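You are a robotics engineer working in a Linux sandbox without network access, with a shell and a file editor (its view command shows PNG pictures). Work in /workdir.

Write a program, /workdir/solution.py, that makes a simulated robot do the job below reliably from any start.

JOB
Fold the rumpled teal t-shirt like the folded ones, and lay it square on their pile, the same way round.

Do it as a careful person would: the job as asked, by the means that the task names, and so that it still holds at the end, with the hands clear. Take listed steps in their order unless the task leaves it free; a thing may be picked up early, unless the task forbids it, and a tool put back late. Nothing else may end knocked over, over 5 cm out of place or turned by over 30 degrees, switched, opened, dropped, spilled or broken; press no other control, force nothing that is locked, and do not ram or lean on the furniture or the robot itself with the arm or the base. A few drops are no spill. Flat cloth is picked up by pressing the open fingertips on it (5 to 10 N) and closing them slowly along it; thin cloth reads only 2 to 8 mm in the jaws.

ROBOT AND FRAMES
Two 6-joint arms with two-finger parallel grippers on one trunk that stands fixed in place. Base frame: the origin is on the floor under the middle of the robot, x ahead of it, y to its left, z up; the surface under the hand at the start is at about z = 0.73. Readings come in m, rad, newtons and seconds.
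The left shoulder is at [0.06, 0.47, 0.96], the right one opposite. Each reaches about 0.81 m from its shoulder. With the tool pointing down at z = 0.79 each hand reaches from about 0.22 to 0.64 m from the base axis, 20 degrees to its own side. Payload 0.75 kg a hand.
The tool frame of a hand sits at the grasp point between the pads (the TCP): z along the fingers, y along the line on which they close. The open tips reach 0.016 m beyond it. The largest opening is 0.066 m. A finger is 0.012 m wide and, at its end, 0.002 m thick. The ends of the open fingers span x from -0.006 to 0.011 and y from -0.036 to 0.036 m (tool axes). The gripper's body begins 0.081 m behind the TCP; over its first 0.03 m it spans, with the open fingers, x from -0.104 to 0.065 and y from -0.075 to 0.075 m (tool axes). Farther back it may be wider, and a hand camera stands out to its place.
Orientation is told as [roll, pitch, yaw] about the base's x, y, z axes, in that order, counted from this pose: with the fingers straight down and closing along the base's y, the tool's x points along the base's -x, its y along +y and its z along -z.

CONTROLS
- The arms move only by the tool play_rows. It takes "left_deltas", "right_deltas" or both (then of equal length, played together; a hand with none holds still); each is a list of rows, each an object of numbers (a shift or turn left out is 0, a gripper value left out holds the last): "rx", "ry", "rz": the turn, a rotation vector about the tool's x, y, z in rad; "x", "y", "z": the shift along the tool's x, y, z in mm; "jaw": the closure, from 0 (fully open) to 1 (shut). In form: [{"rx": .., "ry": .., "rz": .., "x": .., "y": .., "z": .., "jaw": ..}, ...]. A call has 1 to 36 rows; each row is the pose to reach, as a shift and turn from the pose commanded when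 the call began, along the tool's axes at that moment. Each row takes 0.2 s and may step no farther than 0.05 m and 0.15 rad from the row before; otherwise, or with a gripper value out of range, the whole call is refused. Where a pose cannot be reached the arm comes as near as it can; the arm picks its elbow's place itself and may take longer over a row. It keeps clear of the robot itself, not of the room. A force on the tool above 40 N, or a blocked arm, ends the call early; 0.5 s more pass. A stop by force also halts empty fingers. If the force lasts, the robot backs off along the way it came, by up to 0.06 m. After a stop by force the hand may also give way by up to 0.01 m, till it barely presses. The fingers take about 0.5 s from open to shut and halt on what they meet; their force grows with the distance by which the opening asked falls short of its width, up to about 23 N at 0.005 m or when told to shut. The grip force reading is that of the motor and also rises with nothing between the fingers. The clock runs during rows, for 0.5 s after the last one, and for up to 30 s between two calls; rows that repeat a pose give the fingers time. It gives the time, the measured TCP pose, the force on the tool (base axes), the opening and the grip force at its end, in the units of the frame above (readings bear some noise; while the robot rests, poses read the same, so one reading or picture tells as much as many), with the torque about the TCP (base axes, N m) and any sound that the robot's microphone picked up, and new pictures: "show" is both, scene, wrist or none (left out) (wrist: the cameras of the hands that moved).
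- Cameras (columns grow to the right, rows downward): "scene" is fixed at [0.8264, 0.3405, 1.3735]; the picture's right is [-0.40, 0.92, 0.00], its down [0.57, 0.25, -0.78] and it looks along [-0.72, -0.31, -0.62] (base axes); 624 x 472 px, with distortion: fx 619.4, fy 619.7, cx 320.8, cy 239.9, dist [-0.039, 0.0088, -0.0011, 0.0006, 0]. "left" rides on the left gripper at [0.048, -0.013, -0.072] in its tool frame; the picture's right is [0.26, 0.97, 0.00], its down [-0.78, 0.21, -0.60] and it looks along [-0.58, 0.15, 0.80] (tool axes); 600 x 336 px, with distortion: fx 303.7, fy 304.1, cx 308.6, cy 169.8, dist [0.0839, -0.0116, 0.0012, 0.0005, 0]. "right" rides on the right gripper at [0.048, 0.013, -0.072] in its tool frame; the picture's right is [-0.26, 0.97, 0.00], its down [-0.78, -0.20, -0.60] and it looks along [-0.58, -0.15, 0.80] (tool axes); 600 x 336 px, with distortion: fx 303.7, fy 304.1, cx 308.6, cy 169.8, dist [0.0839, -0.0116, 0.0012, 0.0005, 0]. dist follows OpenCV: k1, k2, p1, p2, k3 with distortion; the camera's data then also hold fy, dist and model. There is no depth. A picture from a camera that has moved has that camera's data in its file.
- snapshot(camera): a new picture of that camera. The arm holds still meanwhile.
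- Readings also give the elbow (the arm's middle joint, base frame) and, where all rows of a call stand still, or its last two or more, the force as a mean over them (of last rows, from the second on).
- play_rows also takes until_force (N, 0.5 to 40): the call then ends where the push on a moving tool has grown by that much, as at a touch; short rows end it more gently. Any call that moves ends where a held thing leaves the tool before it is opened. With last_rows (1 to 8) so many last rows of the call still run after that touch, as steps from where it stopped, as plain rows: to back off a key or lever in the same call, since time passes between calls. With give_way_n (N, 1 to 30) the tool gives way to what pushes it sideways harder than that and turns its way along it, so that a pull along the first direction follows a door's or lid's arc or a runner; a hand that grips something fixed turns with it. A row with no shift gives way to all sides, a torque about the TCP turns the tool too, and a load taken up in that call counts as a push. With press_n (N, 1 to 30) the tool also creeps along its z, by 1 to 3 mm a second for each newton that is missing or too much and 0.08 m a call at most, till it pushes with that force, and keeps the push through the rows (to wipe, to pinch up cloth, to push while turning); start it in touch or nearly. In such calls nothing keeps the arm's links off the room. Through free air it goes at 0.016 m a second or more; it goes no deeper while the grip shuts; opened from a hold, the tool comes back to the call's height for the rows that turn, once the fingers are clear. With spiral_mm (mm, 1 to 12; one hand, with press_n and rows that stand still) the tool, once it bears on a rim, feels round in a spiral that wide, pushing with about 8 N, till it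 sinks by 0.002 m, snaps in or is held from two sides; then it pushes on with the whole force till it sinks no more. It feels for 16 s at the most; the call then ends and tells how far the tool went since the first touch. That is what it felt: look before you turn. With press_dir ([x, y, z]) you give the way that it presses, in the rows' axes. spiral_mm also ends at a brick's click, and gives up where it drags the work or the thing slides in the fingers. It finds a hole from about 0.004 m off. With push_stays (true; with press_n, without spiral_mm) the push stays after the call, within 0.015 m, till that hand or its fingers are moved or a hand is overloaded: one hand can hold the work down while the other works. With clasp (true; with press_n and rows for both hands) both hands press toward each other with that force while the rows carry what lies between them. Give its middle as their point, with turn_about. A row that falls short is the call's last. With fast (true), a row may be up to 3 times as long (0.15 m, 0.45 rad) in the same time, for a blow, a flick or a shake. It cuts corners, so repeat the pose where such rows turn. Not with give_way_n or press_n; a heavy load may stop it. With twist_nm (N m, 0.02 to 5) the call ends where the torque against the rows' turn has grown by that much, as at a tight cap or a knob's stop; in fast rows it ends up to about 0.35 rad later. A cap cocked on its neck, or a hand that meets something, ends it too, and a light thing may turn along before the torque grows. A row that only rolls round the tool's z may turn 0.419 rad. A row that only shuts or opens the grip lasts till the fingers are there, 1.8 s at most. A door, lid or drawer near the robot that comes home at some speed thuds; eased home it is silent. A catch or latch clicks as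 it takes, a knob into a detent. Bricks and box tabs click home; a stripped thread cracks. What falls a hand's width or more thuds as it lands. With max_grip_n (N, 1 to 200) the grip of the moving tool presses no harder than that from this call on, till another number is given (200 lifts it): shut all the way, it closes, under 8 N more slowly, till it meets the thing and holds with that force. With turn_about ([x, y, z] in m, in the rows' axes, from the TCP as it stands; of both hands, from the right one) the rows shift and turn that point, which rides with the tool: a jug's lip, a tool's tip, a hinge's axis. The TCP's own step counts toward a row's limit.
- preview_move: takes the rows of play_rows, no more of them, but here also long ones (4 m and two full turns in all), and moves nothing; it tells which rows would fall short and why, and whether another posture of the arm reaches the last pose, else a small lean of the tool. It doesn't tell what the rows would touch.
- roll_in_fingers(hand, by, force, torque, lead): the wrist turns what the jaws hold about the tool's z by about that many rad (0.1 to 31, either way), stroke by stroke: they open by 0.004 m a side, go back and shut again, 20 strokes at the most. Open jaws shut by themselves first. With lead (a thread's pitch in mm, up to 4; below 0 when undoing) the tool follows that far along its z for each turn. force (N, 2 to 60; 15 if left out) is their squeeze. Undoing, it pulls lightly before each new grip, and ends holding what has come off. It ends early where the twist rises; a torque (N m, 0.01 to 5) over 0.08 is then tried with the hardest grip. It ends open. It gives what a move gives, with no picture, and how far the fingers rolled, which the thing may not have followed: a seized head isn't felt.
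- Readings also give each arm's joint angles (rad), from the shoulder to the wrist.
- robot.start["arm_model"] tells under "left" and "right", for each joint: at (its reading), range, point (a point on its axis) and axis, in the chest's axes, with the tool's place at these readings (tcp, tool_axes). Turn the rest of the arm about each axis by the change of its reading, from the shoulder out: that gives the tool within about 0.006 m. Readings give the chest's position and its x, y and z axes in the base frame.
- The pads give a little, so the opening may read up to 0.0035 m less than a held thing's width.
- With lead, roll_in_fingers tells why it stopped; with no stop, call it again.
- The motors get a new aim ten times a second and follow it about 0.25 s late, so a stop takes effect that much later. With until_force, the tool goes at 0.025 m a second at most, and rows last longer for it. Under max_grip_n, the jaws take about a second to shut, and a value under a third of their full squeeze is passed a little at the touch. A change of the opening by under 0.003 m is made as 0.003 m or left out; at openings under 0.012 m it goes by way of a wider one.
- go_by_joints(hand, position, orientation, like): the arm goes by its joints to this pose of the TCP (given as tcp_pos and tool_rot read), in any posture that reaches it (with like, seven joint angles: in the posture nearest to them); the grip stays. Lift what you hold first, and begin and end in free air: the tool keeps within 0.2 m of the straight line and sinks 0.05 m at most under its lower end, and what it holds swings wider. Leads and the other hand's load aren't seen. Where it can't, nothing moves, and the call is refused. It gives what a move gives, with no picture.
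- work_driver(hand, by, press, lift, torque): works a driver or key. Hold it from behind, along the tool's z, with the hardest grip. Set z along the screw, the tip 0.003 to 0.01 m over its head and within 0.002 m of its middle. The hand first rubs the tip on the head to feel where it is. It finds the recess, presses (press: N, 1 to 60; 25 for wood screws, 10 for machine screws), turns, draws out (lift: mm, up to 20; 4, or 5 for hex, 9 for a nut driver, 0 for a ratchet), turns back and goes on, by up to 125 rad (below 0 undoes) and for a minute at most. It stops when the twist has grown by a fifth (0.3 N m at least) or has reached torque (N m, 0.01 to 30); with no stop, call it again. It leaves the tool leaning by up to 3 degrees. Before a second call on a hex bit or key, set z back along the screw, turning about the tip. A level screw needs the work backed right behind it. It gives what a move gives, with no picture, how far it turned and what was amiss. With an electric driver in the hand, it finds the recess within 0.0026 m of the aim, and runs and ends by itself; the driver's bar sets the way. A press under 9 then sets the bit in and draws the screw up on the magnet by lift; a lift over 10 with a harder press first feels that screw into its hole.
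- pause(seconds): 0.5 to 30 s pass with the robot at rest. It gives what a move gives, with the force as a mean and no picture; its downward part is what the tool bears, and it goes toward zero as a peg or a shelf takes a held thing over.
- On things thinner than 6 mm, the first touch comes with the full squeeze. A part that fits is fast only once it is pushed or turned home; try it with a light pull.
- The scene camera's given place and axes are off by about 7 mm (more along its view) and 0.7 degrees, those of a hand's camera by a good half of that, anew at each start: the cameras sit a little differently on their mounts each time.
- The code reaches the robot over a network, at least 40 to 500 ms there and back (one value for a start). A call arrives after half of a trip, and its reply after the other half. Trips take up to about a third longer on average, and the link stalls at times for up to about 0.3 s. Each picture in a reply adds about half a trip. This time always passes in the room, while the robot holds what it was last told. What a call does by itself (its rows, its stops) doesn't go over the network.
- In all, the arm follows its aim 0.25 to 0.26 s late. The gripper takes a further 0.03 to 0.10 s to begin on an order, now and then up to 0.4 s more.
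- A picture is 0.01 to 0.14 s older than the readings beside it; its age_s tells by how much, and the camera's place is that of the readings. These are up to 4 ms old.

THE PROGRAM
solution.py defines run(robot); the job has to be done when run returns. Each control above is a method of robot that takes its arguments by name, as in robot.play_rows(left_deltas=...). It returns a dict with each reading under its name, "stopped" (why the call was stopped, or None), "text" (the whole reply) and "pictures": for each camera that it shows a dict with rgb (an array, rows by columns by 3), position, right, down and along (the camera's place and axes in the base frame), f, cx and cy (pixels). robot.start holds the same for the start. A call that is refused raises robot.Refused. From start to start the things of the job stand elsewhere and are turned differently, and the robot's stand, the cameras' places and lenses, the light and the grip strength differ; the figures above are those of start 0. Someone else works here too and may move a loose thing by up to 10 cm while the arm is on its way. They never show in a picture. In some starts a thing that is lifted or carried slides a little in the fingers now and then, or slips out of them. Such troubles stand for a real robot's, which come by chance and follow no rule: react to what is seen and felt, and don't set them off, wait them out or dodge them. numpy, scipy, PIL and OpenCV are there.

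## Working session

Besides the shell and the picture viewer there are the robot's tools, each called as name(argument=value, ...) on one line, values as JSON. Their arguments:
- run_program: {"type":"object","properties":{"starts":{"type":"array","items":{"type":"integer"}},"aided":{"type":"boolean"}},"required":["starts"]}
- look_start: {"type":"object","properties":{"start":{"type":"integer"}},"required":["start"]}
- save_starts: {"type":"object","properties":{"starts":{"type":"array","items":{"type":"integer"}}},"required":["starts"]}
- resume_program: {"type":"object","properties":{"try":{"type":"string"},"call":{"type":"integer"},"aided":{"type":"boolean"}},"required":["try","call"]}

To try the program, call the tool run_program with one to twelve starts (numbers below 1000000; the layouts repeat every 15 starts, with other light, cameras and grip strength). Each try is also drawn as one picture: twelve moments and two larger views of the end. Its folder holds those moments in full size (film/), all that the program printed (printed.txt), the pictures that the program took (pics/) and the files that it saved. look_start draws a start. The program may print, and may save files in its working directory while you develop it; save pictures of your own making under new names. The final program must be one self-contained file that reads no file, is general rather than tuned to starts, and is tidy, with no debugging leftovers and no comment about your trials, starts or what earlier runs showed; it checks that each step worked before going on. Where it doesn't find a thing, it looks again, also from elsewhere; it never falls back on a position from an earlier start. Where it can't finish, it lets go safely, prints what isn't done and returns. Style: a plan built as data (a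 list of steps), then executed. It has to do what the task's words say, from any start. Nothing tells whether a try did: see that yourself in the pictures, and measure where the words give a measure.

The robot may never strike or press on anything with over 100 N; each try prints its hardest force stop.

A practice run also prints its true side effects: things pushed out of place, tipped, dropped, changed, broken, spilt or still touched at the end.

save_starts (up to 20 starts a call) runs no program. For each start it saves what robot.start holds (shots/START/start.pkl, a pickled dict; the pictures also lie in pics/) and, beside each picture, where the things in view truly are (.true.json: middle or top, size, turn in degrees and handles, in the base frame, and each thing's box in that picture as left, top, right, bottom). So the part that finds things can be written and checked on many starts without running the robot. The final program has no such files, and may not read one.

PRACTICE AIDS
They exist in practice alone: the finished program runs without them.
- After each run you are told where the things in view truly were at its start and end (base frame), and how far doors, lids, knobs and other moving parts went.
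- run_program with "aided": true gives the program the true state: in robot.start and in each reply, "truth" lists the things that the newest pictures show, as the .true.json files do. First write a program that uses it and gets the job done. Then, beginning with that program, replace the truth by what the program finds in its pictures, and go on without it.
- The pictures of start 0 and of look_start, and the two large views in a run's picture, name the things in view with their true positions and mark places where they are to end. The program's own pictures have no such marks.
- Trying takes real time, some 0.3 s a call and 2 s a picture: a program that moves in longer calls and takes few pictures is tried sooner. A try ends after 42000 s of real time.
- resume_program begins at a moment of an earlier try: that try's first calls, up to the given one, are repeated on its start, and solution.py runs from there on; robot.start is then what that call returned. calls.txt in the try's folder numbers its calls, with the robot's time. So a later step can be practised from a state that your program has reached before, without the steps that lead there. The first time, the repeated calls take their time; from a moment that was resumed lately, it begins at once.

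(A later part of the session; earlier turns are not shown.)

```bash
cd /workdir; cat src/p5_job.py
```

```text
# ---------------------------------------------------------------- the job

def mirrored(*points):
    return np.r_[points, np.conj(points)]


STRING = Drape(0.0, [(0.5, 0.53), (0.36, 0.39), (0.04, 0.06), (0.0, 0.025)], mirrored(0.02j, 0.25 + 0.07j, 0.48 + 0.03j))
SHAKE = Drape(0.44, [(0.34, 0.33), (0.29, 0.22), (0.0, 0.025)], mirrored(0.22j, 0.27 + 0.17j))
FLATTEN = Drape(0.29, [(0.16, 0.48), (0.36, 0.47), (0.36, 0.47), (0.33, 0.35), (0.04, 0.05), (0.0, 0.02)],
                mirrored(-0.025 + 0.16j, 0.33 + 0.19j, 0.44 + 0.1j))
# The rows for each leg of FLATTEN: it swings the shirt out beyond the hands' reach before it is drawn flat.
FLING = (2, 2, 1, 9, 2)
FOLD = Drape(None, [(0.33, 0.35), (0.17, 0.18), (0.04, 0.05), (0.0, 0.02)],
             mirrored(-0.015 + 0.21j, 0.11 + 0.21j, 0.24 + 0.2j, 0.27 + 0.12j))
TUCK = Drape(None, [(0.01, 0.05), (0.055, 0.11), (0.09, 0.11), (0.01, 0.035), (-0.015, 0.02)], None)
HALVE = Drape(None, [(0.24, 0.255), (0.03, 0.05), (0.0, 0.025)], mirrored(-0.03 + 0.1j, 0.21 + 0.1j), 0.22)
STACK = Drape(None, [(0.22, 0.255), (0.205, 0.215), (0.03, 0.05), (0.0, 0.025)], None)

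# How cloth is pinched: the opening, how far below the surface the fingertips are sent, and the least
# that the jaws read when they hold enough layers.
Grip = namedtuple("Grip", "opening depth thickness")
TIP_GRIP, HEM_GRIP = Grip(0.04, -0.001, 0.001), Grip(0.035, 0.004, 0.001)
FOLD_GRIP, HALF_GRIP, STACK_GRIP = Grip(0.046, 0.008, 0.0024), Grip(0.055, 0.008, 0.003), Grip(0.05, 0.006, 0.003)

# A fold comes to lie this far beyond the line on which it was pinched.
FOLD_BULGE, CREST_BULGE = 0.008, 0.018
# The rounded edges of a shirt on the pile make it look this much smaller all round.
ROUNDING = 0.006
HEM_INSET, FOLD_STRETCH, LONGEST_SPAN, MOST_EFFORT = 0.001, 0.015, 0.5, 60
TAUT_FORCE, PULL_FORCE, PUSH_FORCE = 14, 10, 4
# The board under the pile: its top, its rim beside the shirts, and the way over which a slant grows e-fold in a push.
BOARD_Z, BOARD_RIM, SLEW = TABLE_Z + 0.008, 0.022, 0.177
LONGEST_SLIDE = 0.135


def shifted(poses, shift):
    return {arm: Pose(pose.position + shift, pose.axes) for arm, pose in poses.items()}


def parted(poses, shift):
    """The left hand shifted this way and the right hand the other."""
    return {arm: Pose(pose.position + at(arm.side * shift, 0.0), pose.axes) for arm, pose in poses.items()}


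def cheapest(moves):
    return min(moves, key=lambda move: move.cost)


def ring(middle, radius):
    return middle + radius * np.exp(0.25j * np.pi * np.arange(8))


class Job:
    """What the robot knows of the table, and the steps and tests that PLAN is made of."""

    def __init__(self, robot):
        self.body = Body(robot)
        self.arms = self.body.arms
        self.samples = {}
        self.table = self.pile = self.home = self.cloth = self.hem = self.front = self.package = None
        self.on_pile = self.pile_moved = False
        self.widest, self.stack_miss = SHAKE.span, 0j

    # -------------------------------------------------------- looking

    def travel(self, poses, opening, show=None):
        """Bring hands to these poses through free air; a hand that is not needed gets out of the way first."""
        rests = {arm: posture(arm, *OVERVIEWS[-1]) for arm in self.arms if arm not in poses}
        rests = {arm: rest for arm, rest in rests.items() if rows_needed(arm.goal, rest) > 0.5}
        stopped = (rests and self.body.move(Way(rests), between=by_joints)
                   or self.body.move(Way(poses, opening), Way(poses), between=by_joints, show=show))
        if stopped:
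            raise Setback(stopped)

    def view_from(self, poses):
        self.travel(poses, JAW_SPAN, "wrist")
        views = self.body.views()
        self.samples.update((view.arm, view) for view in views)
        return views

    def views_from(self, postures):
        return [view for numbers in postures for view in self.view_from({arm: posture(arm, *numbers) for arm in self.arms})]

    def close_views(self, points, z, count, earlier=()):
        arm, views = min(self.arms, key=lambda arm: abs(flat(arm.shoulder) - points.mean())), list(earlier)
        for _ in range(count):
            views += self.view_from({arm: vantage(self.samples[arm], points, z, views)})
        return views

    def survey(self):
        """Calibrate the arms and find the table and the pile; a second round looks from other places."""
        views = []
        for offset in (0, (-0.02, 0.03, -0.01, 0.15, 0.05, -0.05)):
            views += self.views_from(np.add(SURVEY, offset))
            for arm in self.arms:
                mask_fingers(arm, views)
            table = find_table(views) if len(calibrate(self.arms, views)) >= 10 else None
            near = None if table is None else spot_pile(views, table)
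            if near is not None:
                self.measure_pile(near)
                self.table = table
                return
        raise Setback("the table or the pile cannot be made out")

    def measure_pile(self, near):
        """Find the pile close to a point: by its orange shirt, or by the teal one once that covers it."""
        views = []
        for radius in (0.14, 0.19, 0.24):
            views = self.close_views(ring(near, radius), TABLE_Z + 0.06, 2 if views else 3, views)
            pile = self.pile_under_shirt(views) if self.on_pile else find_pile(views, near)
            if pile:
                self.pile = pile
                self.home = self.home if self.pile_moved else pile
                return
        raise Setback("the pile cannot be made out")

    def pile_under_shirt(self, views):
        cloth = Cloth(views, self.cloth.z)
        package = cloth.folded(cloth.z) if cloth.whole else None
        if package is None:
            return None
        slant, offset = package.collar / self.package.collar, self.pile.middle - self.package.middle
        self.cloth, self.package = cloth, package
        return self.pile._replace(middle=package.middle + slant * offset, collar=slant * self.pile.collar)

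    def look(self):
        """Find the shirt and work out how it lies."""
        if self.table is None:
            self.survey()
        self.hem = self.front = self.package = None
        if self.on_pile:
            self.cloth = Cloth(self.close_views(ring(self.pile.middle, 0.16), self.pile.top, 3), self.pile.top + 0.018)
            self.on_pile = self.cloth.area > 0 and (self.cloth.inside(ring(self.pile.middle, 0.06)) > 0).any()
        if not self.on_pile:
            views = self.views_from(OVERVIEWS)
            self.cloth = Cloth(views)
            if not self.cloth.whole:
                views += self.views_from([numbers for numbers in SURVEY if numbers not in OVERVIEWS])
                self.cloth = Cloth(views)
            if self.cloth.area < 0.008:
                raise Setback("the shirt cannot be found")
            if self.cloth.area < 0.055:
                self.cloth = Cloth(views, TABLE_Z + 0.02)
            elif self.is_pile_home():
                self.hem, self.front = self.cloth.hem(), self.cloth.front()
        self.package = self.cloth.folded(self.cloth.z)

    def room(self, *piles):
        """How far each cell of ROOM_GRID lies inside the table's edge and clear of the pile, or piles."""
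        return np.min([self.table] + [beyond(pile, ROOM_GRID.points) - 0.04 for pile in (self.pile, *piles)], 0)

    # -------------------------------------------------------- tests

    @property
    def width(self):
        return self.pile.width + 2 * ROUNDING

    @property
    def length(self):
        return self.pile.length + 2 * ROUNDING

    def is_pile_home(self):
        return abs(self.pile.middle - self.home.middle) < 0.03 and abs(np.angle(self.pile.collar / self.home.collar)) < 0.3

    def is_at_hand(self):
        return not self.on_pile and self.is_pile_home() and self.pinch_effort(*self.cloth.tips(0.024), LOOSE) < 20

    def shows_hem(self):
        return self.hem is not None

    def lies_face_up(self):
        return self.front is not None

    def is_neat(self, side):
        return abs(self.front.half_width(side) - self.width / 2) < 0.02 and self.front.unevenness(side) < 0.016

    def has_one_fold(self):
        return self.front is not None and len(self.front.open) == 1 and self.is_neat(-self.front.open[0])

    def is_strip(self):
        return (self.front is not None and self.is_neat(1) and self.is_neat(-1)
                and abs(self.front.half_width(1) + self.front.half_width(-1) - self.width - 0.003) < 0.021)

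    def is_folded(self):
        package = self.package
        return (package is not None and abs(package.width - self.width) < 0.026 and abs(package.length - self.length) < 0.026
                and beyond(package, self.cloth.outline).max() < 0.017)

    def is_ready_to_stack(self):
        return self.is_folded() and (self.on_pile or self.is_pile_near())

    def is_pile_near(self):
        return self.stack_effort(self.pile) < self.stack_effort(self.station()) + 3

    def is_stacked(self):
        if not (self.on_pile and self.is_folded()):
            return False
        misses = (corners_of(self.package) - corners_of(self.pile._replace(width=self.width, length=self.length))) / self.pile.collar
        return max(np.abs(misses.real).max(), np.abs(misses.imag).max()) < 0.023

    def is_done(self):
        return self.is_stacked() and self.is_pile_home()

    # -------------------------------------------------------- handling cloth

    def pinch(self, poses, grip):
        """Press the open fingertips on the cloth and close them along it; a hand that gets too little goes deeper."""
        body = self.body
        poses = {arm: Pose(pose.position + 0.008 * abs(pose.axes[2, 0]) * UP, pose.axes) for arm, pose in poses.items()}
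        self.travel(shifted(poses, 0.14 * UP), grip.opening)
        if body.move(Way(shifted(poses, 0.035 * UP), rows=4), show="wrist") or not all([arm.settle() for arm in poses]):
            raise Setback("the hands cannot get at the shirt")
        if self.cloth.has_moved(body.views()):
            raise Setback("the shirt has been moved")
        lacking = poses
        for depth in grip.depth + np.array([0.0, 0.004, 0.008]):
            down = shifted(lacking, -depth * UP)
            if body.move(Way(shifted(lacking, 0.008 * UP), grip.opening), Way(down, rows=2), Way(down), Way(down, 0.0)):
                body.move(Way({arm: arm.goal for arm in lacking}, 0.0))
            lacking = {arm: pose for arm, pose in lacking.items() if not grip.thickness <= arm.width < 0.02}
            if not lacking:
                return
        if not all(0.001 <= arm.width < 0.02 for arm in lacking):
            raise Setback("a pinch came up empty")

    def let_go(self, arms, away=0j):
        """Open the hands where they are, then take them up."""
        poses = {arm: arm.goal for arm in arms}
        if self.body.move(Way(poses, 0.03), Way(shifted(poses, at(away, 0.025)), rows=2), Way(shifted(poses, at(away, 0.14)))):
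            self.body.move(Way({arm: Pose(arm.goal.position + 0.1 * UP, arm.goal.axes) for arm in arms}, 0.03))

    def withdraw(self):
        """Open and raise whichever hand is down at the table."""
        low = [arm for arm in self.arms if arm.pose().position[2] < TABLE_Z + 0.13]
        if low:
            self.let_go(low)

    def pull_taut(self, poses, line, most):
        """Part the hands until the cloth between them pulls; returns how far each went."""
        self.body.move(Way(parted(poses, 0.015 * line), rows=2))
        self.body.move(Way(parted(poses, most * line)), until_force=TAUT_FORCE)
        return np.mean([arm.side * (flat(arm.goal.position - pose.position) / line).real for arm, pose in poses.items()]) * line

    def perform(self, move, grip, spread=0.0, fling=None):
        """Pinch, lift, lay down and let go. While it hangs, the cloth may be spread by up to so much."""
        if move.cost > MOST_EFFORT:
            raise OutOfReach("the hands cannot do that from here")
        self.pinch(move.poses[0], grip)
        poses, last = move.poses, move.holds[-1]
        stopped = self.body.move(*map(Way, poses[1:move.hang + 1]))
        if spread > 0.03 and not stopped:
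            gained = self.pull_taut(poses[move.hang], last.line, spread / 2)
            poses = [parted(stop, gained) for stop in poses]
        if fling and not stopped:
            stopped = self.body.move(*(Way(stop, rows=rows) for stop, rows in zip(poses[move.hang + 1:], fling)), fast=True)
        else:
            stopped = self.body.move(*map(Way, poses[move.hang + (not stopped):]))
        if stopped:
            self.body.move(Way(poses[-1]))
        self.let_go(poses[0], 0.015 * unit(last.middle - move.holds[-2].middle))

    def pinch_effort(self, first, second, leans=ROUGH):
        return np.min([effort(self.arms, [hold], leans) for hold in pinches(first, second)], 0)

    def takes(self, first, second, leans=FINE):
        """The ways of pinching two points that are not much harder than the easiest."""
        holds = pinches(first, second)
        efforts = [effort(self.arms, [hold], leans) for hold in holds]
        return [hold for hold, own in zip(holds, efforts) if own < min(efforts) + 4]

    # -------------------------------------------------------- steps with the shirt

    def fetch(self):
        """Drag the shirt by one end to where both hands can take it."""
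        if not (self.on_pile or self.is_pile_home()):
            return self.return_pile()
        places = ROOM_GRID.points[::6, ::6][self.room()[::6, ::6] > 0.05]
        tips, floor = ([self.pile.middle] * 2, self.pile.top) if self.on_pile else (self.cloth.tips(0.024), TABLE_Z)
        moves = []
        for tip, other in (tips, tips[::-1]):
            apart = np.abs(other - places)
            costs = (self.pinch_effort(places, places + unit(other - places) * np.clip(apart, 0.3, SHAKE.span))
                     + excess((0.38 - apart) / 0.03) + 5 * np.abs(places - tip))
            for arm in self.arms:
                best = np.argmin(costs + excess((np.abs(places - flat(arm.shoulder)) - 0.64) / 0.02))
                holds = [Hold(tip + share * (places[best] - tip), z, unit(places[best] - tip))
                         for share, z in ((0, floor), (0.1, floor + 0.08), (0.5, floor + 0.12), (1, TABLE_Z + 0.025))]
                move = plan_move([arm], holds[:2], holds[2:], LOOSE)
                moves.append(move._replace(cost=move.cost + costs[best]))
        self.perform(cheapest(moves), TIP_GRIP)

    def string_out(self):
        """Hang the shirt by one end and lay it out in a line, then by the end that hung lowest."""
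        def afterwards(place):
            return self.pinch_effort(place(0.02), place(0.46))

        held = self.cloth.middle
        for again in (False, True):
            if again:
                self.look()
            tip = max(self.cloth.tips(0.018), key=lambda tip: abs(tip - held))
            arm = min(self.arms, key=lambda arm: abs(tip - flat(arm.shoulder)))
            move = cheapest(plan_drape([arm], self.room(), Hold(tip, TABLE_Z, 1j), STRING, trail, afterwards, LOOSE) for trail in (1, -1))
            self.perform(move, TIP_GRIP)
            held = move.holds[-1].middle
        self.widest = LONGEST_SPAN

    def shake_out(self):
        """Lift the shirt by its two furthest tips, pull it taut and lay it down again."""
        def afterwards(place):
            return self.pinch_effort(place(0.25 + 0.145j), place(0.25 - 0.145j))

        tips = self.cloth.tips(0.024)
        drape = SHAKE._replace(span=max(abs(tips[0] - tips[1]), 0.28))
        move = cheapest(plan_drape(self.arms, self.room(), pinch, drape, 1, afterwards, LOOSE) for pinch in self.takes(*tips, LOOSE))
        self.perform(move, TIP_GRIP, self.widest - drape.span)

    def lay_flat(self):
        """Lift the shirt by the corners of its hem and lay it down with the print on top."""
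        def afterwards(place):
            return np.min([self.pinch_effort(place(0.015 + offset), place(0.385 + offset), WRY) for offset in (0.085j, -0.085j)], 0)

        way, emblem = unit(self.hem[-1] - self.hem[0]), self.cloth.emblem
        first, last = self.hem[0] + way * (0.014 + 1j * HEM_INSET), self.hem[-1] + way * (-0.014 + 1j * HEM_INSET)
        face_up = emblem is not None and ((emblem - first) / way).imag > 0.18 and self.cloth.reach(emblem, 1j * way) > 0.08
        move = cheapest(plan_drape(self.arms, self.room(), pinch, FLATTEN, np.sign((pinch.line / way).real) * (-1 if face_up else 1),
                                   afterwards) for pinch in self.takes(first, last))
        self.perform(move, HEM_GRIP, fling=FLING)

    def tuck_holds(self, pinch, inward):
        trail = np.sign((inward / (-1j * pinch.line)).real)
        return [pinch] + drape_holds(TUCK._replace(span=pinch.span + FOLD_STRETCH), pinch.middle, pinch.line, trail)

    def fold_side(self):
        """Lift the shirt by a line beside its middle and lay it down on the side that hangs behind.

        An earlier fold on the other side falls open meanwhile.
        """
        offset, front, moves = self.width / 2 - FOLD_BULGE, self.front, []

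        def afterwards(collar_side, place):
            ends, inward = (place(2 * offset + 0.19j), place(2 * offset - 0.19j)), place(0) - place(1)
            across = Hold(place(offset), TABLE_Z, 1j * (place(1j * collar_side) - place(0)), self.width - 0.024)
            return effort(self.arms, self.tuck_holds(pinches(*ends)[0], inward)) + effort(self.arms, [across], WRY)

        for side in front.open or [min((1, -1), key=front.unevenness)]:
            for pinch in self.takes(*front.ends(side * min(offset, front.half_width(side) - 0.012))):
                trail = np.sign((-side * 1j * front.way / (-1j * pinch.line)).real)
                moves.append(plan_drape(self.arms, self.room(), pinch, FOLD._replace(span=pinch.span + FOLD_STRETCH), trail,
                                        partial(afterwards, np.sign((front.way / pinch.line).real))))
        self.perform(cheapest(moves), FOLD_GRIP)

    def tuck_side(self):
        """Lift the second fold line just high enough for the open side to slip under it."""
        front, side = self.front, self.front.open[0]
        offset = self.width / 2 - FOLD_BULGE + 0.7 * (self.width / 2 - front.half_width(-side))
        ways = [self.tuck_holds(pinch, -side * 1j * front.way) for pinch in self.takes(*front.ends(side * offset))]
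        self.perform(cheapest(plan_move(self.arms, holds[:2], holds[2:]) for holds in ways), FOLD_GRIP)

    def halve(self):
        """Lift the strip across its middle and lay it down on its lower half, clear of the pile's way."""
        front, station = self.front, self.station()

        def afterwards(place):
            collar = place(1) - place(0)
            return (effort(self.arms, [Hold(place(0), TABLE_Z, 1j * collar, self.width - 0.034)], WRY)
                    + 0.5 * np.angle(collar / station.collar) ** 2)

        room = self.room(*(station._replace(middle=middle + 0.02j * station.collar)
                           for middle in np.linspace(self.pile.middle, station.middle, 5)))
        middle = front.place(front.length - self.length + 0.005)
        pinch = pinches(*(middle + way * (self.cloth.reach(middle, way) - 0.011) for way in (1j * front.way, -1j * front.way)))[0]
        self.perform(plan_drape(self.arms, room, pinch, HALVE._replace(span=pinch.span + 0.005), 1, afterwards), HALF_GRIP)

    def stack_holds(self, pile, span, length):
        return drape_holds(STACK._replace(span=span), pile.middle + pile.collar * (CREST_BULGE - length / 2), 1j * pile.collar, 1, pile.top)

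    def stack_effort(self, pile):
        holds = self.stack_holds(pile._replace(collar=pile.collar + 0 * pile.middle), self.width - 0.029, self.length)
        return effort(self.arms, holds[::-1])

    def stack(self):
        """Lift the folded shirt by the corners of its bottom fold and lay it down on the pile, collar first."""
        package, pile = self.package, self.pile
        corners = package.middle + package.collar * (0.012 - package.length / 2 + np.array([1j, -1j]) * (package.width / 2 - 0.017))
        pinch = pinches(*corners)[0]
        if self.on_pile:
            pinch = pinch._replace(z=pile.top + 0.002)
            self.stack_miss += 0.7 * (package.middle - pile.middle)
        holds = self.stack_holds(pile._replace(middle=pile.middle - self.stack_miss), pinch.span + 0.005, package.length)
        self.perform(plan_move(self.arms, lifting(pinch, holds[0], holds[0].z - pinch.z), holds), STACK_GRIP)
        self.on_pile = True

    # -------------------------------------------------------- steps with the pile

    def station(self):
        """The nearest place on the table at which both hands can lay a shirt on the pile."""
        home = self.home
        shifts = np.add.outer(np.linspace(-0.15, 0.1, 11), 1j * np.linspace(-0.42, 0.42, 43)).ravel()
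        shifts = home.collar * shifts[np.abs(shifts.real) <= 0.5 * np.abs(shifts.imag)]
        margins = ROOM_GRID.sample(self.table, corners_of(home)[:, None] + shifts)
        costs = (self.stack_effort(home._replace(middle=home.middle + shifts)) + 25 * np.abs(shifts)
                 + excess((np.minimum(margins[:, np.abs(shifts).argmin(), None], 0.02) - margins) / 0.005).sum(0))
        return home._replace(middle=home.middle + shifts[costs.argmin()])

    def slide_pile(self, goal, pull):
        """Move the pile a stretch toward a goal: pull the board by a fingertip on its rim, or push it by its edge.

        The spot that is touched is the one that also turns the board the way the goal lies.
        """
        body, pile, sign = self.body, self.pile, -1 if pull else 1
        shift = goal.middle - pile.middle
        shift /= np.ceil(abs(shift) / LONGEST_SLIDE)
        side = max((1j, -1j, 1, -1), key=lambda side: (-sign * shift / pile.collar / side).real)
        half = (pile.length if side.real else pile.width) / 2 + (BOARD_RIM / 2 if pull else BOARD_RIM)
        spots = side * (half + 1j * np.linspace(-0.07, 0.07, 29))
        slant = np.clip(np.angle(goal.collar / pile.collar), -abs(shift), abs(shift))
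        ways = shift + spots * pile.collar * (np.exp(1j * slant) - 1)
        best = np.argmin(np.abs(np.angle(-sign * spots * pile.collar / ways) * (np.exp(sign * np.abs(ways) / SLEW) - 1) - slant))
        touch, outward = pile.middle + pile.collar * spots[best], side * pile.collar
        points = [touch + (0 if pull else 0.018 * outward), touch + ways[best] + 0.012 * unit(ways[best])]
        first, last = cheapest(poking(arm, points, BOARD_Z if pull else TABLE_Z, -outward) for arm in self.arms).poses
        arm, aside = next(iter(first)), at(0.015 * outward, 0.0)
        self.travel(shifted(first, 2 * aside + 0.13 * UP), 0.0)
        if (body.move(Way(shifted(first, aside + 0.012 * UP), rows=10), Way(shifted(first, 0.5 * aside + 0.008 * UP)))
                or not arm.settle() or body.move(Way(shifted(first, 0.005 * UP)), Way(first))):
            raise Setback("the hand cannot get at the board")
        self.pile_moved = True
        body.move(Way(first, rows=4), Way(last, rows=int(abs(shift) / 0.014) + 1),
                  press_n=PULL_FORCE if pull else PUSH_FORCE, press_dir=(-arm.command.axes[2]).tolist())
        rest = {arm: arm.pose()}
        body.move(Way(shifted(rest, 0.06 * UP + (0 if pull else aside))), Way(shifted(rest, 3 * aside + 0.22 * UP)),
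                  Way(shifted(rest, 3 * aside + 0.18 * UP), rows=2))
        arm.settle()
        self.measure_pile(pile.middle + shift)

    def draw_pile(self):
        self.measure_pile(self.pile.middle)
        for _ in range(5):
            if not self.is_pile_near():
                self.slide_pile(self.station(), pull=True)

    def return_pile(self):
        """Push the pile back, stopping a little short so that the board stays on the table."""
        goal = self.home._replace(middle=self.home.middle + 0.008 * unit(self.pile.middle - self.home.middle))
        self.measure_pile(self.pile.middle)
        for _ in range(5):
            if abs(self.pile.middle - goal.middle) > 0.018:
                self.slide_pile(goal, pull=False)


# ---------------------------------------------------------------- the plan

# A step is skipped when its result, or that of a later one, shows. It is given up for an earlier one after so many tries.
Step = namedtuple("Step", "name act done tries")

PLAN = [
    Step("bring the shirt within reach of both hands", Job.fetch, Job.is_at_hand, np.inf),
    Step("string it out if shaking did not help", Job.string_out, Job.is_at_hand, 3),
    Step("shake it out until its hem shows", Job.shake_out, Job.shows_hem, 1),
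    Step("lay it flat and face up", Job.lay_flat, Job.lies_face_up, 3),
    Step("fold one side under", Job.fold_side, Job.has_one_fold, 3),
    Step("tuck the other side under", Job.tuck_side, Job.is_strip, 2),
    Step("fold it in half", Job.halve, Job.is_folded, 2),
    Step("draw the pile within reach of both hands", Job.draw_pile, Job.is_ready_to_stack, np.inf),
    Step("lay the shirt square on the pile", Job.stack, Job.is_stacked, 4),
    Step("slide the pile back to its place", Job.return_pile, Job.is_done, np.inf),
]
MOST_STEPS = 36


def execute(job, plan):
    """Look, then take the step after the furthest one whose result shows; returns the steps that are left."""
    left, tries = plan, np.zeros(len(plan))
    for _ in range(MOST_STEPS):
        number = 0
        try:
            job.look()
            ready = [0] + [k + 1 for k, step in enumerate(plan) if step.done(job)]
            left = plan[ready[-1]:]
            if not left:
                break
            number = max((k for k in ready if tries[k] < plan[k].tries), default=0)
            print(plan[number].name)
            plan[number].act(job)
            tries[number] += 1
            tries[number + 1:] = 0
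        except (Setback, job.body.robot.Refused) as setback:
            print(f"  setback: {setback}")
            tries[number] += np.inf if isinstance(setback, OutOfReach) else 0.5
            job.withdraw()
    return left


def run(robot):
    job = Job(robot)
    left = execute(job, PLAN)
    try:
        if left and job.pile_moved and not job.is_pile_home():
            job.return_pile()
        job.travel({arm: posture(arm, *OVERVIEWS[-1]) for arm in job.arms}, JAW_SPAN)
    except (Setback, robot.Refused) as setback:
        print(f"  setback: {setback}")
        job.withdraw()
    print("Not done: " + "; ".join(step.name for step in left) if left else "Done: the shirt lies folded on the pile.")
```

```bash
cd /workdir; cat src/p3_find.py; cat src/p2_view.py
```

```text
# ---------------------------------------------------------------- finding things

ROOM_GRID = Grid(0.05 - 0.9j, 1.2 + 0.7j, 0.004)
CLOTH_GRID = Grid(0.08 - 0.7j, 1.0 + 0.6j, 0.002)
CLOTH_Z = TABLE_Z + 0.005

# The small t-shirt as it lies flat.
HEM_WIDTH, SHIRT_LENGTH, NECK_TO_PRINT, NECK_DEPTH = 0.318, 0.43, 0.146, 0.052

# A folded shirt: its middle, the direction of its collar, its size and the height of its top.
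Folded = namedtuple("Folded", "middle collar width length top")


def corners_of(folded):
    return folded.middle + folded.collar * (np.array([1, 1, -1, -1]) * folded.length
                                            + np.array([1j, -1j, -1j, 1j]) * folded.width) / 2


def beyond(folded, points):
    """How far these points lie outside a folded shirt's box."""
    local = (points - folded.middle) / folded.collar
    return np.maximum(np.abs(local.real) - folded.length / 2, np.abs(local.imag) - folded.width / 2)


def mosaic(views, grid, z, *kinds):
    """Blend of the views' layers on a plane, the nearest and steepest counting most; and the views per cell."""
    total, weights, count = 0, 0, 0
    for view in views:
        seen, *layers = view.chart(grid, z, *(getattr(view, kind) for kind in kinds))
        weight = seen * (0.002 / view.footprint(grid.points)) ** 3
        total, weights, count = total + weight * np.array(layers), weights + weight, count + seen
    return (*(total / (weights + 1e-9)), count)


def find_table(views):
    """How far each cell of ROOM_GRID lies inside the table's edge.

    The table is where the views' grain agrees, and the wood of the same colour that adjoins it.
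    """
    textures = np.array([grain(view)[0] for view in views])
    pairs = np.abs(textures).sum(0) ** 2 - (textures ** 2).sum(0)
    agreement = blur(textures.sum(0) ** 2 - (textures ** 2).sum(0), 6) / (blur(pairs, 6) + 1)
    sure = morph(GRAIN_GRID.sample(np.pad(agreement[2:-2, 2:-2], 2), ROOM_GRID.points) > 0.65, cv2.MORPH_OPEN, 6)
    sure = filled(outline_of(morph(sure, cv2.MORPH_ERODE, 3)), ROOM_GRID.shape)
    if sure.sum() * ROOM_GRID.cell ** 2 < 0.06:
        return None
    wood, blueness, count = mosaic(views, ROOM_GRID, TABLE_Z, "wood", "blueness")
    alike = (wood > 0.7) & (count >= 2) & (blueness < np.median(blueness[sure & (wood > 0.7)]) + 0.11)
    _, patches = cv2.connectedComponents(morph(alike | sure, cv2.MORPH_OPEN, 6).astype(np.uint8))
    hull = cv2.convexHull(outline_of(patches == np.bincount(patches[sure]).argmax()))
    box = filled(cv2.boxPoints(cv2.minAreaRect(hull)).round().astype(np.int32)[:, None], ROOM_GRID.shape)
    return ROOM_GRID.depth(filled(hull, ROOM_GRID.shape) | morph(box, cv2.MORPH_OPEN, 28))


def spot_pile(views, table):
    """Roughly where the pile's top shirt lies."""
    orange, _ = mosaic(views, ROOM_GRID, TABLE_Z + 0.04, "orange")
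    contour = outline_of(morph((orange > 0.5) & (table > -0.08), cv2.MORPH_OPEN, 6))
    if contour is None or cv2.contourArea(contour) * ROOM_GRID.cell ** 2 < 0.01:
        return None
    return ROOM_GRID.points[filled(contour, ROOM_GRID.shape)].mean()


def evenly(points):
    """An outline anticlockwise, smoothed, with a point every 2 mm."""
    if np.sum(points.conj() * np.roll(points, -1)).imag < 0:
        points = points[::-1]
    points = sum(np.roll(points, k) for k in (-1, 0, 1)) / 3
    arc = np.r_[0, np.cumsum(np.abs(np.roll(points, -1) - points))]
    return np.interp(np.arange(0, arc[-1], 0.002), arc, np.r_[points, points[:1]])


def fit_rectangle(points):
    """Middle, long direction, width and length of the box that most of an outline follows."""
    ways = np.exp(1j * np.radians(np.arange(0, 180, 0.5)))
    local = points * ways.conj()[:, None]
    low, high = (np.percentile([local.real, local.imag], share, axis=2) for share in (8, 92))
    size = high - low
    off = np.minimum(np.abs([local.real, local.imag] - low[..., None]), np.abs([local.real, local.imag] - high[..., None]))
    best = np.argmin(np.where(size[0] >= size[1], np.minimum(off.min(0) ** 2, 0.008 ** 2).sum(1), np.inf))
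    return complex(*(low + high)[:, best] / 2) * ways[best], ways[best], size[1, best], size[0, best]


def find_pile(views, near):
    """The pile's top shirt, from views that see it from different sides."""
    grid = Grid(near - 0.22 - 0.22j, near + 0.22 + 0.22j, 0.002)

    def agreement(z):
        charts = [view.chart(grid, z, view.orange) for view in views]
        count, hits = sum(seen for seen, _ in charts), sum(seen * orange for seen, orange in charts)
        return ((hits > count - 0.5) & (count >= 2)).sum() / (((hits > 0.5) & (count >= 2)).sum() + 1)

    z = max(TABLE_Z + np.arange(0.01, 0.12, 0.004), key=agreement)
    orange, shade, count = mosaic(views, grid, z, "orange", "shade")
    mask = morph(orange > 0.6, cv2.MORPH_OPEN, 2)
    contour = outline_of(mask)
    if contour is None or len(contour) < 200 or (grid.sample(count, grid.place_of(contour)) < 1).mean() > 0.03:
        return None
    outline = evenly(grid.place_of(contour))
    middle, way, width, length = fit_rectangle(outline)
    inside = morph(mask, cv2.MORPH_ERODE, 3)
    lines = np.abs(blur(shade, 0.8) - blur(shade, 2.5))
    local = (grid.points - middle) / way
    ends = [lines[inside & (np.abs(local.imag) < 0.06) & (np.abs(sign * local.real - length / 2 + 0.035) < 0.03)].mean()
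            for sign in (1, -1)]
    if not (0.12 < width < length < 0.3 and max(ends) > 1.3 * min(ends)):
        return None
    way = way if ends[0] > ends[1] else -way
    along = ((outline - middle) / way).real
    return Folded(middle + way * (along.max() - length / 2) / 2, way, width, along.max() + length / 2, z + 0.011)


class Cloth:
    """The teal shirt as it lies: its outline, and the print if that shows."""

    def __init__(self, views, z=CLOTH_Z):
        grid, self.z = CLOTH_GRID, z
        teal, yellow, shade, count = mosaic(views, grid, z, "teal", "yellow", "shade")
        body = morph(teal > 0.7, cv2.MORPH_OPEN, 1)
        emblem = (yellow > 0.5) & morph(body, cv2.MORPH_CLOSE, 22)
        contour = outline_of(morph(body | emblem | (teal + yellow > 0.7) & morph(emblem, cv2.MORPH_DILATE, 2),
                                   cv2.MORPH_CLOSE, 1))
        self.mask = filled(contour, grid.shape)
        self.area = self.mask.sum() * grid.cell ** 2
        self.whole = self.area > 0.008 and (count[morph(self.mask, cv2.MORPH_DILATE, 3)] == 0).sum() < 25
        if self.area == 0:
            return
        self.middle = grid.points[self.mask].mean()
        self.depth = grid.depth(self.mask)
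        self.outline = evenly(grid.place_of(contour))
        self.plain = plain = morph(self.mask & ~morph(emblem, cv2.MORPH_DILATE, 2), cv2.MORPH_ERODE, 2)
        self.creases = plain * (blur(shade * plain, 3) / (blur(plain, 3) + 1e-3)
                                - blur(shade * plain, 0.7) / (blur(plain, 0.7) + 1e-3))
        disc = morph(emblem & self.mask, cv2.MORPH_OPEN, 8)
        self.emblem = grid.points[disc].mean() if disc.sum() * grid.cell ** 2 > 0.0012 else None

    def inside(self, points):
        return CLOTH_GRID.sample(self.depth, points)

    def has_moved(self, views):
        """Whether these views show bare table where the cloth lay."""
        wood, yellow, _ = mosaic(views, CLOTH_GRID, self.z, "wood", "yellow")
        return morph((wood > 0.8) & (yellow < 0.2) & (self.depth > 0.01) & self.plain, cv2.MORPH_OPEN, 3).sum() > 80

    def tips(self, inset):
        """Two points just inside the ends of the cloth's longest extent."""
        spans = np.abs(self.outline[:, None] - self.outline)
        cells = CLOTH_GRID.points[self.mask]
        return [tip + inset * unit(cells[np.abs(cells - tip) < 0.04].mean() - tip)
                for tip in self.outline[list(np.unravel_index(spans.argmax(), spans.shape))]]

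    def corners(self, span=15):
        """Indices of the outline's outward corners, and the angles it turns by there."""
        line = self.outline
        bend = np.angle((np.roll(line, -span) - line) / (line - np.roll(line, span)))
        peak = np.max([np.roll(bend, k) for k in range(-span // 2, span // 2 + 1)], 0)
        found = np.flatnonzero((bend == peak) & (bend > 0.7))
        return found, bend[found]

    def hem(self):
        """The stretch of the outline, corner to corner, that is the hem; None if it does not show."""
        line, best = self.outline, (1.0, None)
        corners, _ = self.corners()
        for first in corners:
            for last in corners:
                edge = np.roll(line, -first)[:(last - first) % len(line) + 1]
                chord = edge[-1] - edge[0]
                if not -0.045 < abs(chord) - HEM_WIDTH < 0.03:
                    continue
                way = unit(chord)
                bow = np.abs(((edge - edge[0]) / way).imag).max()
                behind = edge[0] + chord * np.linspace(0.1, 0.9, 17)[:, None] + 1j * way * np.linspace(0.025, 0.12, 8)
                sides = [np.roll(line, -index)[step * 25] - line[index] for index, step in ((first, -1), (last, 1))]
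                skew = max(abs(np.angle(side / (1j * way))) for side in sides)
                stitches = CLOTH_GRID.sample(self.creases, edge[10:-10, None] + 1j * way * np.arange(0.012, 0.03, 0.001))
                doubt = (((abs(chord) - HEM_WIDTH) / 0.06) ** 2 + (bow / 0.04) ** 2 + (skew / 0.9) ** 2
                         + 5 * (self.inside(behind) < 0).mean() + 0.5 * (stitches.mean(0).max() < 0.008))
                if doubt < best[0]:
                    best = (doubt, edge)
        return best[1]

    def reach(self, points, way, limit=0.4):
        """How far the cloth goes on from each of these points in one direction."""
        steps = np.arange(0, limit, 0.001)
        outside = self.inside(np.asarray(points)[..., None] + np.asarray(way)[..., None] * steps) < 0
        return np.where(outside.any(-1), steps[outside.argmax(-1)], limit)

    def folded(self, top):
        """The shirt's box where it lies folded with the print on top, else None."""
        middle, way, width, length = fit_rectangle(self.outline)
        if self.emblem is None or length > 0.3 or self.area < 0.8 * width * length:
            return None
        way = max((way * 1j ** k for k in range(4)), key=lambda way: ((middle - self.emblem) / way).real)
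        local = (self.outline - middle) / way
        crest, neck = np.percentile(local.real, 8), local.real[np.abs(local.imag) < 0.07].max()
        right, left = np.percentile(local.imag, (8, 92))
        return Folded(middle + way * complex(crest + neck, right + left) / 2, way, left - right, neck - crest, top)

    def neck(self, way):
        """The middle of the neck opening, from the collar's seam that curves roughly this way from the print."""
        rise, aside, tilt, curve = (part.ravel() for part in np.meshgrid(
            np.arange(-0.024, 0.017, 0.002), np.arange(-0.05, 0.0505, 0.002), np.linspace(-0.36, 0.36, 7), (13, 17, 21)))
        across, axis = np.linspace(-0.046, 0.046, 31)[:, None], way * np.exp(1j * tilt)
        lowest = self.emblem + way * (NECK_TO_PRINT - NECK_DEPTH + rise + 1j * aside)
        seam = np.clip(CLOTH_GRID.sample(self.creases, lowest + axis * (curve * across ** 2 + 1j * across)), -0.03, 0.06)
        best = np.argmax(seam.mean(0) - 3 * aside ** 2 - 0.03 * tilt ** 2)
        return lowest[best] + way * self.reach(lowest[best] + 1j * way * np.linspace(-0.065, 0.065, 27), way, 0.075).max()

    def front(self):
        """The shirt's frame where it lies face up from hem to neck, else None."""
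        if self.emblem is None:
            return None
        ways = np.exp(1j * np.radians(np.arange(0, 360, 2.0)))[:, None]
        starts = self.emblem + 1j * ways * np.linspace(-0.05, 0.05, 11)
        above, below = self.reach(starts, ways), self.reach(starts, -ways)
        misfit = (np.abs(above - NECK_TO_PRINT).mean(1) + np.abs(below - SHIRT_LENGTH + NECK_TO_PRINT).mean(1)
                  + 3 * below.std(1))
        if misfit.min() > 0.08:
            return None
        front = Front(self, self.neck(ways[misfit.argmin(), 0]), ways[misfit.argmin(), 0])
        return front if -0.06 < front.length - SHIRT_LENGTH < 0.03 else None


class Front:
    """A shirt lying face up. Its frame has the hem at 0, x toward the neck and y to the left.

    The x axis runs through the neck, parallel to the sides that are folded, or else from the middle of the hem.
    """

    def __init__(self, cloth, neck, way):
        self.cloth, self.neck = cloth, neck
        self.set_way(way)
        for _ in range(2):
            self.open = [side for side in (1, -1) if np.median(self.edge(side, 0.2).imag * side) > 0.13]
            folds = [self.edge(side, 0.34) for side in (1, -1) if side not in self.open]
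            slant = (np.mean([np.median(np.angle(fold[12:] - fold[:-12])) for fold in folds]) if folds
                     else np.median(np.angle(self.length - (self.edge(1, 0.14) + self.edge(-1, 0.14)) / 2)))
            self.set_way(self.way * np.exp(1j * np.clip(slant, -0.15, 0.15)))

    def set_way(self, way):
        start = self.neck - way * NECK_TO_PRINT
        self.way, self.length = way, NECK_TO_PRINT + np.median(self.cloth.reach(start + 1j * way * np.linspace(-0.05, 0.05, 11), -way))

    def place(self, local):
        return self.neck + self.way * (local - self.length)

    def edge(self, side, up_to):
        """One side's edge from the hem up, in the shirt's frame."""
        rows = np.linspace(0.025, up_to, 30)
        return rows + 1j * side * self.cloth.reach(self.place(rows), side * 1j * self.way)

    def half_width(self, side):
        return np.median(side * self.edge(side, 0.34).imag)

    def unevenness(self, side):
        """The most that one side sticks out of its line or falls short of it."""
        local = (self.cloth.outline - self.place(0)) / self.way
        half = self.half_width(side)
        return max((side * local.imag).max() - half, 0.7 * (half - (side * self.edge(side, 0.34).imag).min()))

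    def ends(self, offset, inset=0.02):
        """The points just inside hem and shoulder on a line beside the middle."""
        starts = self.place(np.array([0.1, self.length - 0.1]) + 1j * offset)
        ways = np.array([-self.way, self.way])
        return starts + ways * (np.minimum(self.cloth.reach(starts, ways), [0.12, 0.095]) - inset)


# ---------------------------------------------------------------- pictures

def blur(image, sigma):
    return cv2.GaussianBlur(np.asarray(image, np.float32), (0, 0), sigma)


def morph(mask, operation, radius):
    disc = cv2.getStructuringElement(cv2.MORPH_ELLIPSE, (2 * radius + 1,) * 2)
    return cv2.morphologyEx(mask.astype(np.uint8), operation, disc) > 0


def outline_of(mask):
    """The pixels round the largest patch of a mask, or None."""
    contours = cv2.findContours(mask.astype(np.uint8), cv2.RETR_EXTERNAL, cv2.CHAIN_APPROX_NONE)[0]
    return max(contours, key=cv2.contourArea) if contours else None


def filled(contour, shape):
    mask = np.zeros(shape, np.uint8)
    return mask > 0 if contour is None else cv2.drawContours(mask, [contour], 0, 1, -1) > 0


class Grid:
    """A regular grid over a horizontal plane: rows run along x, columns along y."""

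    def __init__(self, low, high, cell):
        self.low, self.cell = low, cell
        self.points = np.arange(low.real, high.real, cell)[:, None] + 1j * np.arange(low.imag, high.imag, cell)
        self.shape = self.points.shape

    def place_of(self, contour):
        return self.low + self.cell * (contour[:, 0, 1] + 1j * contour[:, 0, 0])

    def sample(self, image, points):
        """The image's values at these points, interpolated."""
        index = (np.asarray(points) - self.low) / self.cell
        row, column = np.clip(index.real, 0, self.shape[0] - 1.001), np.clip(index.imag, 0, self.shape[1] - 1.001)
        i, j, u, v = row.astype(int), column.astype(int), row % 1, column % 1
        return ((1 - u) * ((1 - v) * image[i, j] + v * image[i, j + 1])
                + u * ((1 - v) * image[i + 1, j] + v * image[i + 1, j + 1]))

    def depth(self, mask):
        """How far each cell lies inside the mask; negative outside."""
        inner, outer = (cv2.distanceTransform(part.astype(np.uint8), cv2.DIST_L2, 5) for part in (mask, ~mask))
        return self.cell * np.where(mask, inner - 0.5, 0.5 - outer)


class View:
    """A hand camera's picture, the kinds of surface in it, and the camera's true place."""

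    def __init__(self, arm, picture):
        self.arm, self.rgb = arm, picture["rgb"]
        self.lens = np.array([[picture["f"], 0, picture["cx"]], [0, picture["fy"], picture["cy"]], [0, 0, 1]])
        self.distortion = np.asarray(picture["dist"], float)
        self.read = Pose(np.asarray(picture["position"], float),
                         np.stack([picture["right"], picture["down"], picture["along"]], 1))
        self.mount = Pose(arm.read.axes.T @ (self.read.position - arm.read.position), arm.read.axes.T @ self.read.axes)
        self.slope = arm.error_slope(arm.angles, self.read.position)
        self.twist = self.slope @ arm.errors
        red, green, blue = np.moveaxis(blur(self.rgb, 0.8) + 4, -1, 0)
        redness, blueness = np.log(red / green), np.log(blue / green)
        self.blueness = blueness
        self.shade = np.log(self.rgb.sum(-1, dtype=np.float32) + 10)
        self.teal = (redness < -0.22) & (blueness < 0.3 * -redness) & (green > 45)
        self.light = (red + green + blue) / np.percentile(red + green + blue, 85)
        self.hidden = morph(morph(~self.teal & (self.light < 0.42), cv2.MORPH_OPEN, 3), cv2.MORPH_DILATE, 4)
        if arm.fingers is not None and arm.width > JAW_SPAN - 0.004:
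            self.hidden |= arm.fingers
        self.wood = (blueness < -0.24) & (blueness > -0.8) & (np.abs(redness + 0.6 * blueness) < 0.13)
        self.yellow = (blueness < -0.15) & (redness > -0.22) & (redness < 0.02 - 0.15 * blueness)
        self.orange = (redness > 0.33) & (redness > -1.3 * blueness) & (blueness < -0.05)

    def camera(self):
        return Pose(self.read.position + self.twist[:3], turn(self.twist[3:]) @ self.read.axes)

    def pixels_of(self, ray):
        x, y = (ray[..., k] / np.maximum(ray[..., 2], 1e-3) for k in (0, 1))
        k1, k2, p1, p2, k3 = self.distortion
        r = np.minimum(x * x + y * y, 2.5)
        gain = 1 + r * (k1 + r * (k2 + r * k3))
        bent = np.stack([x * gain + 2 * p1 * x * y + p2 * (r + 2 * x * x),
                         y * gain + 2 * p2 * x * y + p1 * (r + 2 * y * y)], -1)
        return np.where((r < 2.5)[..., None], bent * self.lens.diagonal()[:2] + self.lens[:2, 2], -9).astype(np.float32)

    def chart(self, grid, z, *images):
        """Where the plane at this height is in sight, then each image as it lies on that plane."""
        pixels = self.pixels_of(self.rays_to(grid.points, z))
        layers = [cv2.remap(np.asarray(image, np.float32), pixels, None, cv2.INTER_LINEAR)
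                  for image in (~self.hidden, *images)]
        return [layers[0] > 0.99] + layers[1:]

    def footprint(self, points):
        """The length of table that one pixel covers at these points."""
        origin = self.camera().position
        height = origin[2] - TABLE_Z
        return (np.abs(points - flat(origin)) ** 2 + height ** 2) / (height * self.lens[0, 0])

    def drift(self, points):
        """How these charted points of the table move as the camera shifts and turns."""
        ray = at(points, TABLE_Z) - self.camera().position
        moves = [axis + 0 * ray for axis in np.eye(3)] + [np.cross(axis, ray) for axis in np.eye(3)]
        return np.stack([move[:, :2] - ray[:, :2] * move[:, 2:] / ray[:, 2:] for move in moves], -1)

    def rays_to(self, points, z=TABLE_Z):
        origin, axes = self.camera()
        return (at(points, z) - origin) @ axes

    def points_of(self, rays):
        origin, axes = self.camera()
        rays = rays @ axes.T
        return flat(origin + rays * (TABLE_Z - origin[2]) / rays[:, 2:])


def mask_fingers(arm, views):
    """The open fingers are what is dark in nearly every picture of a hand's camera."""
    own = [view for view in views if view.arm is arm]
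    dark = np.percentile([view.light for view in own], 70, axis=0) < 0.6
    arm.fingers = morph(morph(dark, cv2.MORPH_OPEN, 3), cv2.MORPH_DILATE, 4)
    for view in own:
        view.hidden |= arm.fingers


# ---------------------------------------------------------------- calibration

GRAIN_GRID = Grid(0.14 - 0.6j, 0.955 + 0.455j, 0.002)
PATCH = 24

# Patches of the table in one view: their numbers, the rays to them, and how sharply each is fixed.
Ties = namedtuple("Ties", "view patches rays weights")


def grain(view):
    """The table's fine texture, charted and of even contrast, and where it is known."""
    bare = morph(morph(view.wood, cv2.MORPH_CLOSE, 2), cv2.MORPH_ERODE, 5)
    seen, shade, bare = view.chart(GRAIN_GRID, TABLE_Z, view.shade, bare)
    known = (seen & (bare > 0.99) & (view.footprint(GRAIN_GRID.points) < 0.005)).astype(np.float32)

    def mean(image, sigma):
        return blur(image * known, sigma) / (blur(known, sigma) + 1e-3)

    detail = mean(shade, 0.8) - mean(shade, 4)
    return np.clip(detail / np.sqrt(mean(detail ** 2, 8) + 1e-6), -2, 2) * known, known


def search_grain(view, pattern, covered):
    """Shift and turn a view on the table to where its grain best fits the pattern."""
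    texture, known = grain(view)
    middle = np.argwhere(known).mean(0)
    spectra = [np.fft.rfft2(image) for image in (pattern, covered)]
    fits = []
    for degrees in np.arange(-10.5, 10.6, 1.5):
        warp = cv2.getRotationMatrix2D(tuple(middle[::-1]), degrees, 1)
        match, overlap = (np.roll(np.fft.irfft2(spectrum * np.fft.rfft2(cv2.warpAffine(image, warp, known.shape[::-1])).conj(),
                                                known.shape), (35, 35), (0, 1))[:71, :71]
                          for spectrum, image in zip(spectra, (texture, known)))
        score = match / np.sqrt(np.abs(overlap) + 1000)
        fits.append((score.max(), np.radians(degrees), np.unravel_index(score.argmax(), score.shape)))
    _, angle, (rows, columns) = max(fits)
    pivot = GRAIN_GRID.low + GRAIN_GRID.cell * complex(*middle)
    shift = (flat(view.camera().position) - pivot) * (np.exp(1j * angle) - 1)
    view.twist = view.twist + np.r_[at(shift + GRAIN_GRID.cell * complex(rows - 35, columns - 35), 0.0), angle * UP]


def tie_grain(view, pattern, covered, scales):
    """Settle a view on the pattern, coarse to fine; None where the two do not agree."""
    for scale in scales:
        texture, known = grain(view)
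        texture, wanted = blur(texture, scale), blur(pattern, scale)
        shared = morph(known * covered, cv2.MORPH_ERODE, 2)
        if shared.sum() < 2000:
            return None
        gradient = np.stack(np.gradient((texture + wanted) / 2, GRAIN_GRID.cell), -1)[shared]
        slope = np.einsum("ni,nia->na", gradient, view.drift(GRAIN_GRID.points[shared]))
        misfit = (texture - wanted)[shared]
        trust = 1 / (1 + 2 * misfit ** 2)
        damping = np.diag([3e5] * 3 + [3e4] * 3)
        view.twist = view.twist + 1.5 * np.linalg.solve(slope.T * trust @ slope + damping, slope.T * trust @ misfit)
    if np.corrcoef(texture[shared], wanted[shared])[0, 1] < 0.6:
        return None
    cells = np.argwhere(shared) // PATCH
    patches, index = np.unique(cells[:, 0] * 100 + cells[:, 1], return_inverse=True)
    weights = np.zeros((len(patches), 2, 2))
    np.add.at(weights, index, gradient[:, :, None] * gradient[:, None, :] * trust[:, None, None] / 30)
    middles = GRAIN_GRID.low + GRAIN_GRID.cell * PATCH * (patches // 100 + 1j * (patches % 100) + 0.5 + 0.5j)
    return Ties(view, patches, view.rays_to(middles), weights)


def fit_errors(arms, ties):
    """Find the errors of the arms with which all views put each patch in the same place.

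    Returns the views that agree with the result.
    """
    patches, size = np.unique(np.concatenate([tie.patches for tie in ties])), len(ERROR_SIZES)
    prior = np.diag(np.tile(ERROR_SIZES, len(arms)) ** -2.0)
    trust = np.ones(len(ties))
    for _ in range(20):
        errors = np.concatenate([arm.errors for arm in arms])
        terms, total = [], np.zeros((len(patches), 2, 2)) + np.eye(2)
        mean_place, mean_slope = np.zeros((len(patches), 2)), np.zeros((len(patches), 2, len(errors)))
        for tie, share in zip(ties, trust):
            view, index = tie.view, np.searchsorted(patches, tie.patches)
            view.twist = view.slope @ view.arm.errors
            points = view.points_of(tie.rays)
            place, slope = at(points, 0.0)[:, :2], np.zeros((len(points), 2, len(errors)))
            first = size * arms.index(view.arm)
            slope[..., first:first + size] = view.drift(points) @ view.slope
            weights = share * (tie.weights + 1e4 * np.eye(2))
            total[index] += weights
            mean_place[index] += np.einsum("nij,nj->ni", weights, place)
            mean_slope[index] += weights @ slope
            terms.append((index, place, slope, weights))
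        total -= np.eye(2)
        mean_place, mean_slope = np.linalg.solve(total, mean_place[..., None])[..., 0], np.linalg.solve(total, mean_slope)
        normal, pull, misfits = prior.copy(), prior @ errors, []
        for index, place, slope, weights in terms:
            miss, slope = place - mean_place[index], slope - mean_slope[index]
            normal += np.einsum("nia,nib->ab", slope, weights @ slope)
            pull += np.einsum("nia,nij,nj->a", slope, weights, miss)
            misfits.append(np.sqrt(np.mean(miss ** 2)))
        for arm, part in zip(arms, np.split(errors - np.linalg.solve(normal, pull), len(arms))):
            arm.errors = part
        trust = 1 / (1 + (np.array(misfits) / max(1.5 * np.median(misfits), 0.001)) ** 2) ** 2
    return [tie.view for tie, misfit in zip(ties, misfits) if misfit < 0.004]


def calibrate(arms, views):
    """Set the arms' errors from overlapping views of the table; returns the views that bear them out."""
    areas = {view: grain(view)[1].sum() for view in views}
    views = sorted((view for view in views if areas[view] > 3000), key=areas.get, reverse=True)
    if len(views) < 4:
        return []
    total, count = grain(views[0])
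    ties = {views[0]: None}
    for view in views[1:] * 2:
        if view not in ties:
            view.twist = view.slope @ view.arm.errors
            pattern = total / np.sqrt(np.maximum(count * (count + 1) / 2, 1))
            search_grain(view, pattern, (count > 0).astype(np.float32))
            if tie_grain(view, pattern, count > 0, (2, 1.5, 1.2, 1, 0.7, 0.7)):
                ties[view] = grain(view)
                total, count = total + ties[view][0], count + ties[view][1]
    agreeing = list(ties)
    for _ in range(3):
        charts = {view: grain(view) for view in agreeing}
        total, count = (sum(chart[k] for chart in charts.values()) for k in (0, 1))
        found = []
        for view in views:
            texture, known = charts.get(view, (0, 0))
            found.append(tie_grain(view, (total - texture) / np.maximum(count - known, 1), count > known, (1.2, 0.8, 0.7)))
        found = [tie for tie in found if tie]
        if len(found) < 4:
            return []
        agreeing = fit_errors(arms, found)
        for view in views:
            view.twist = view.slope @ view.arm.errors
        if len(agreeing) < 4:
            return []
    return agreeing
```

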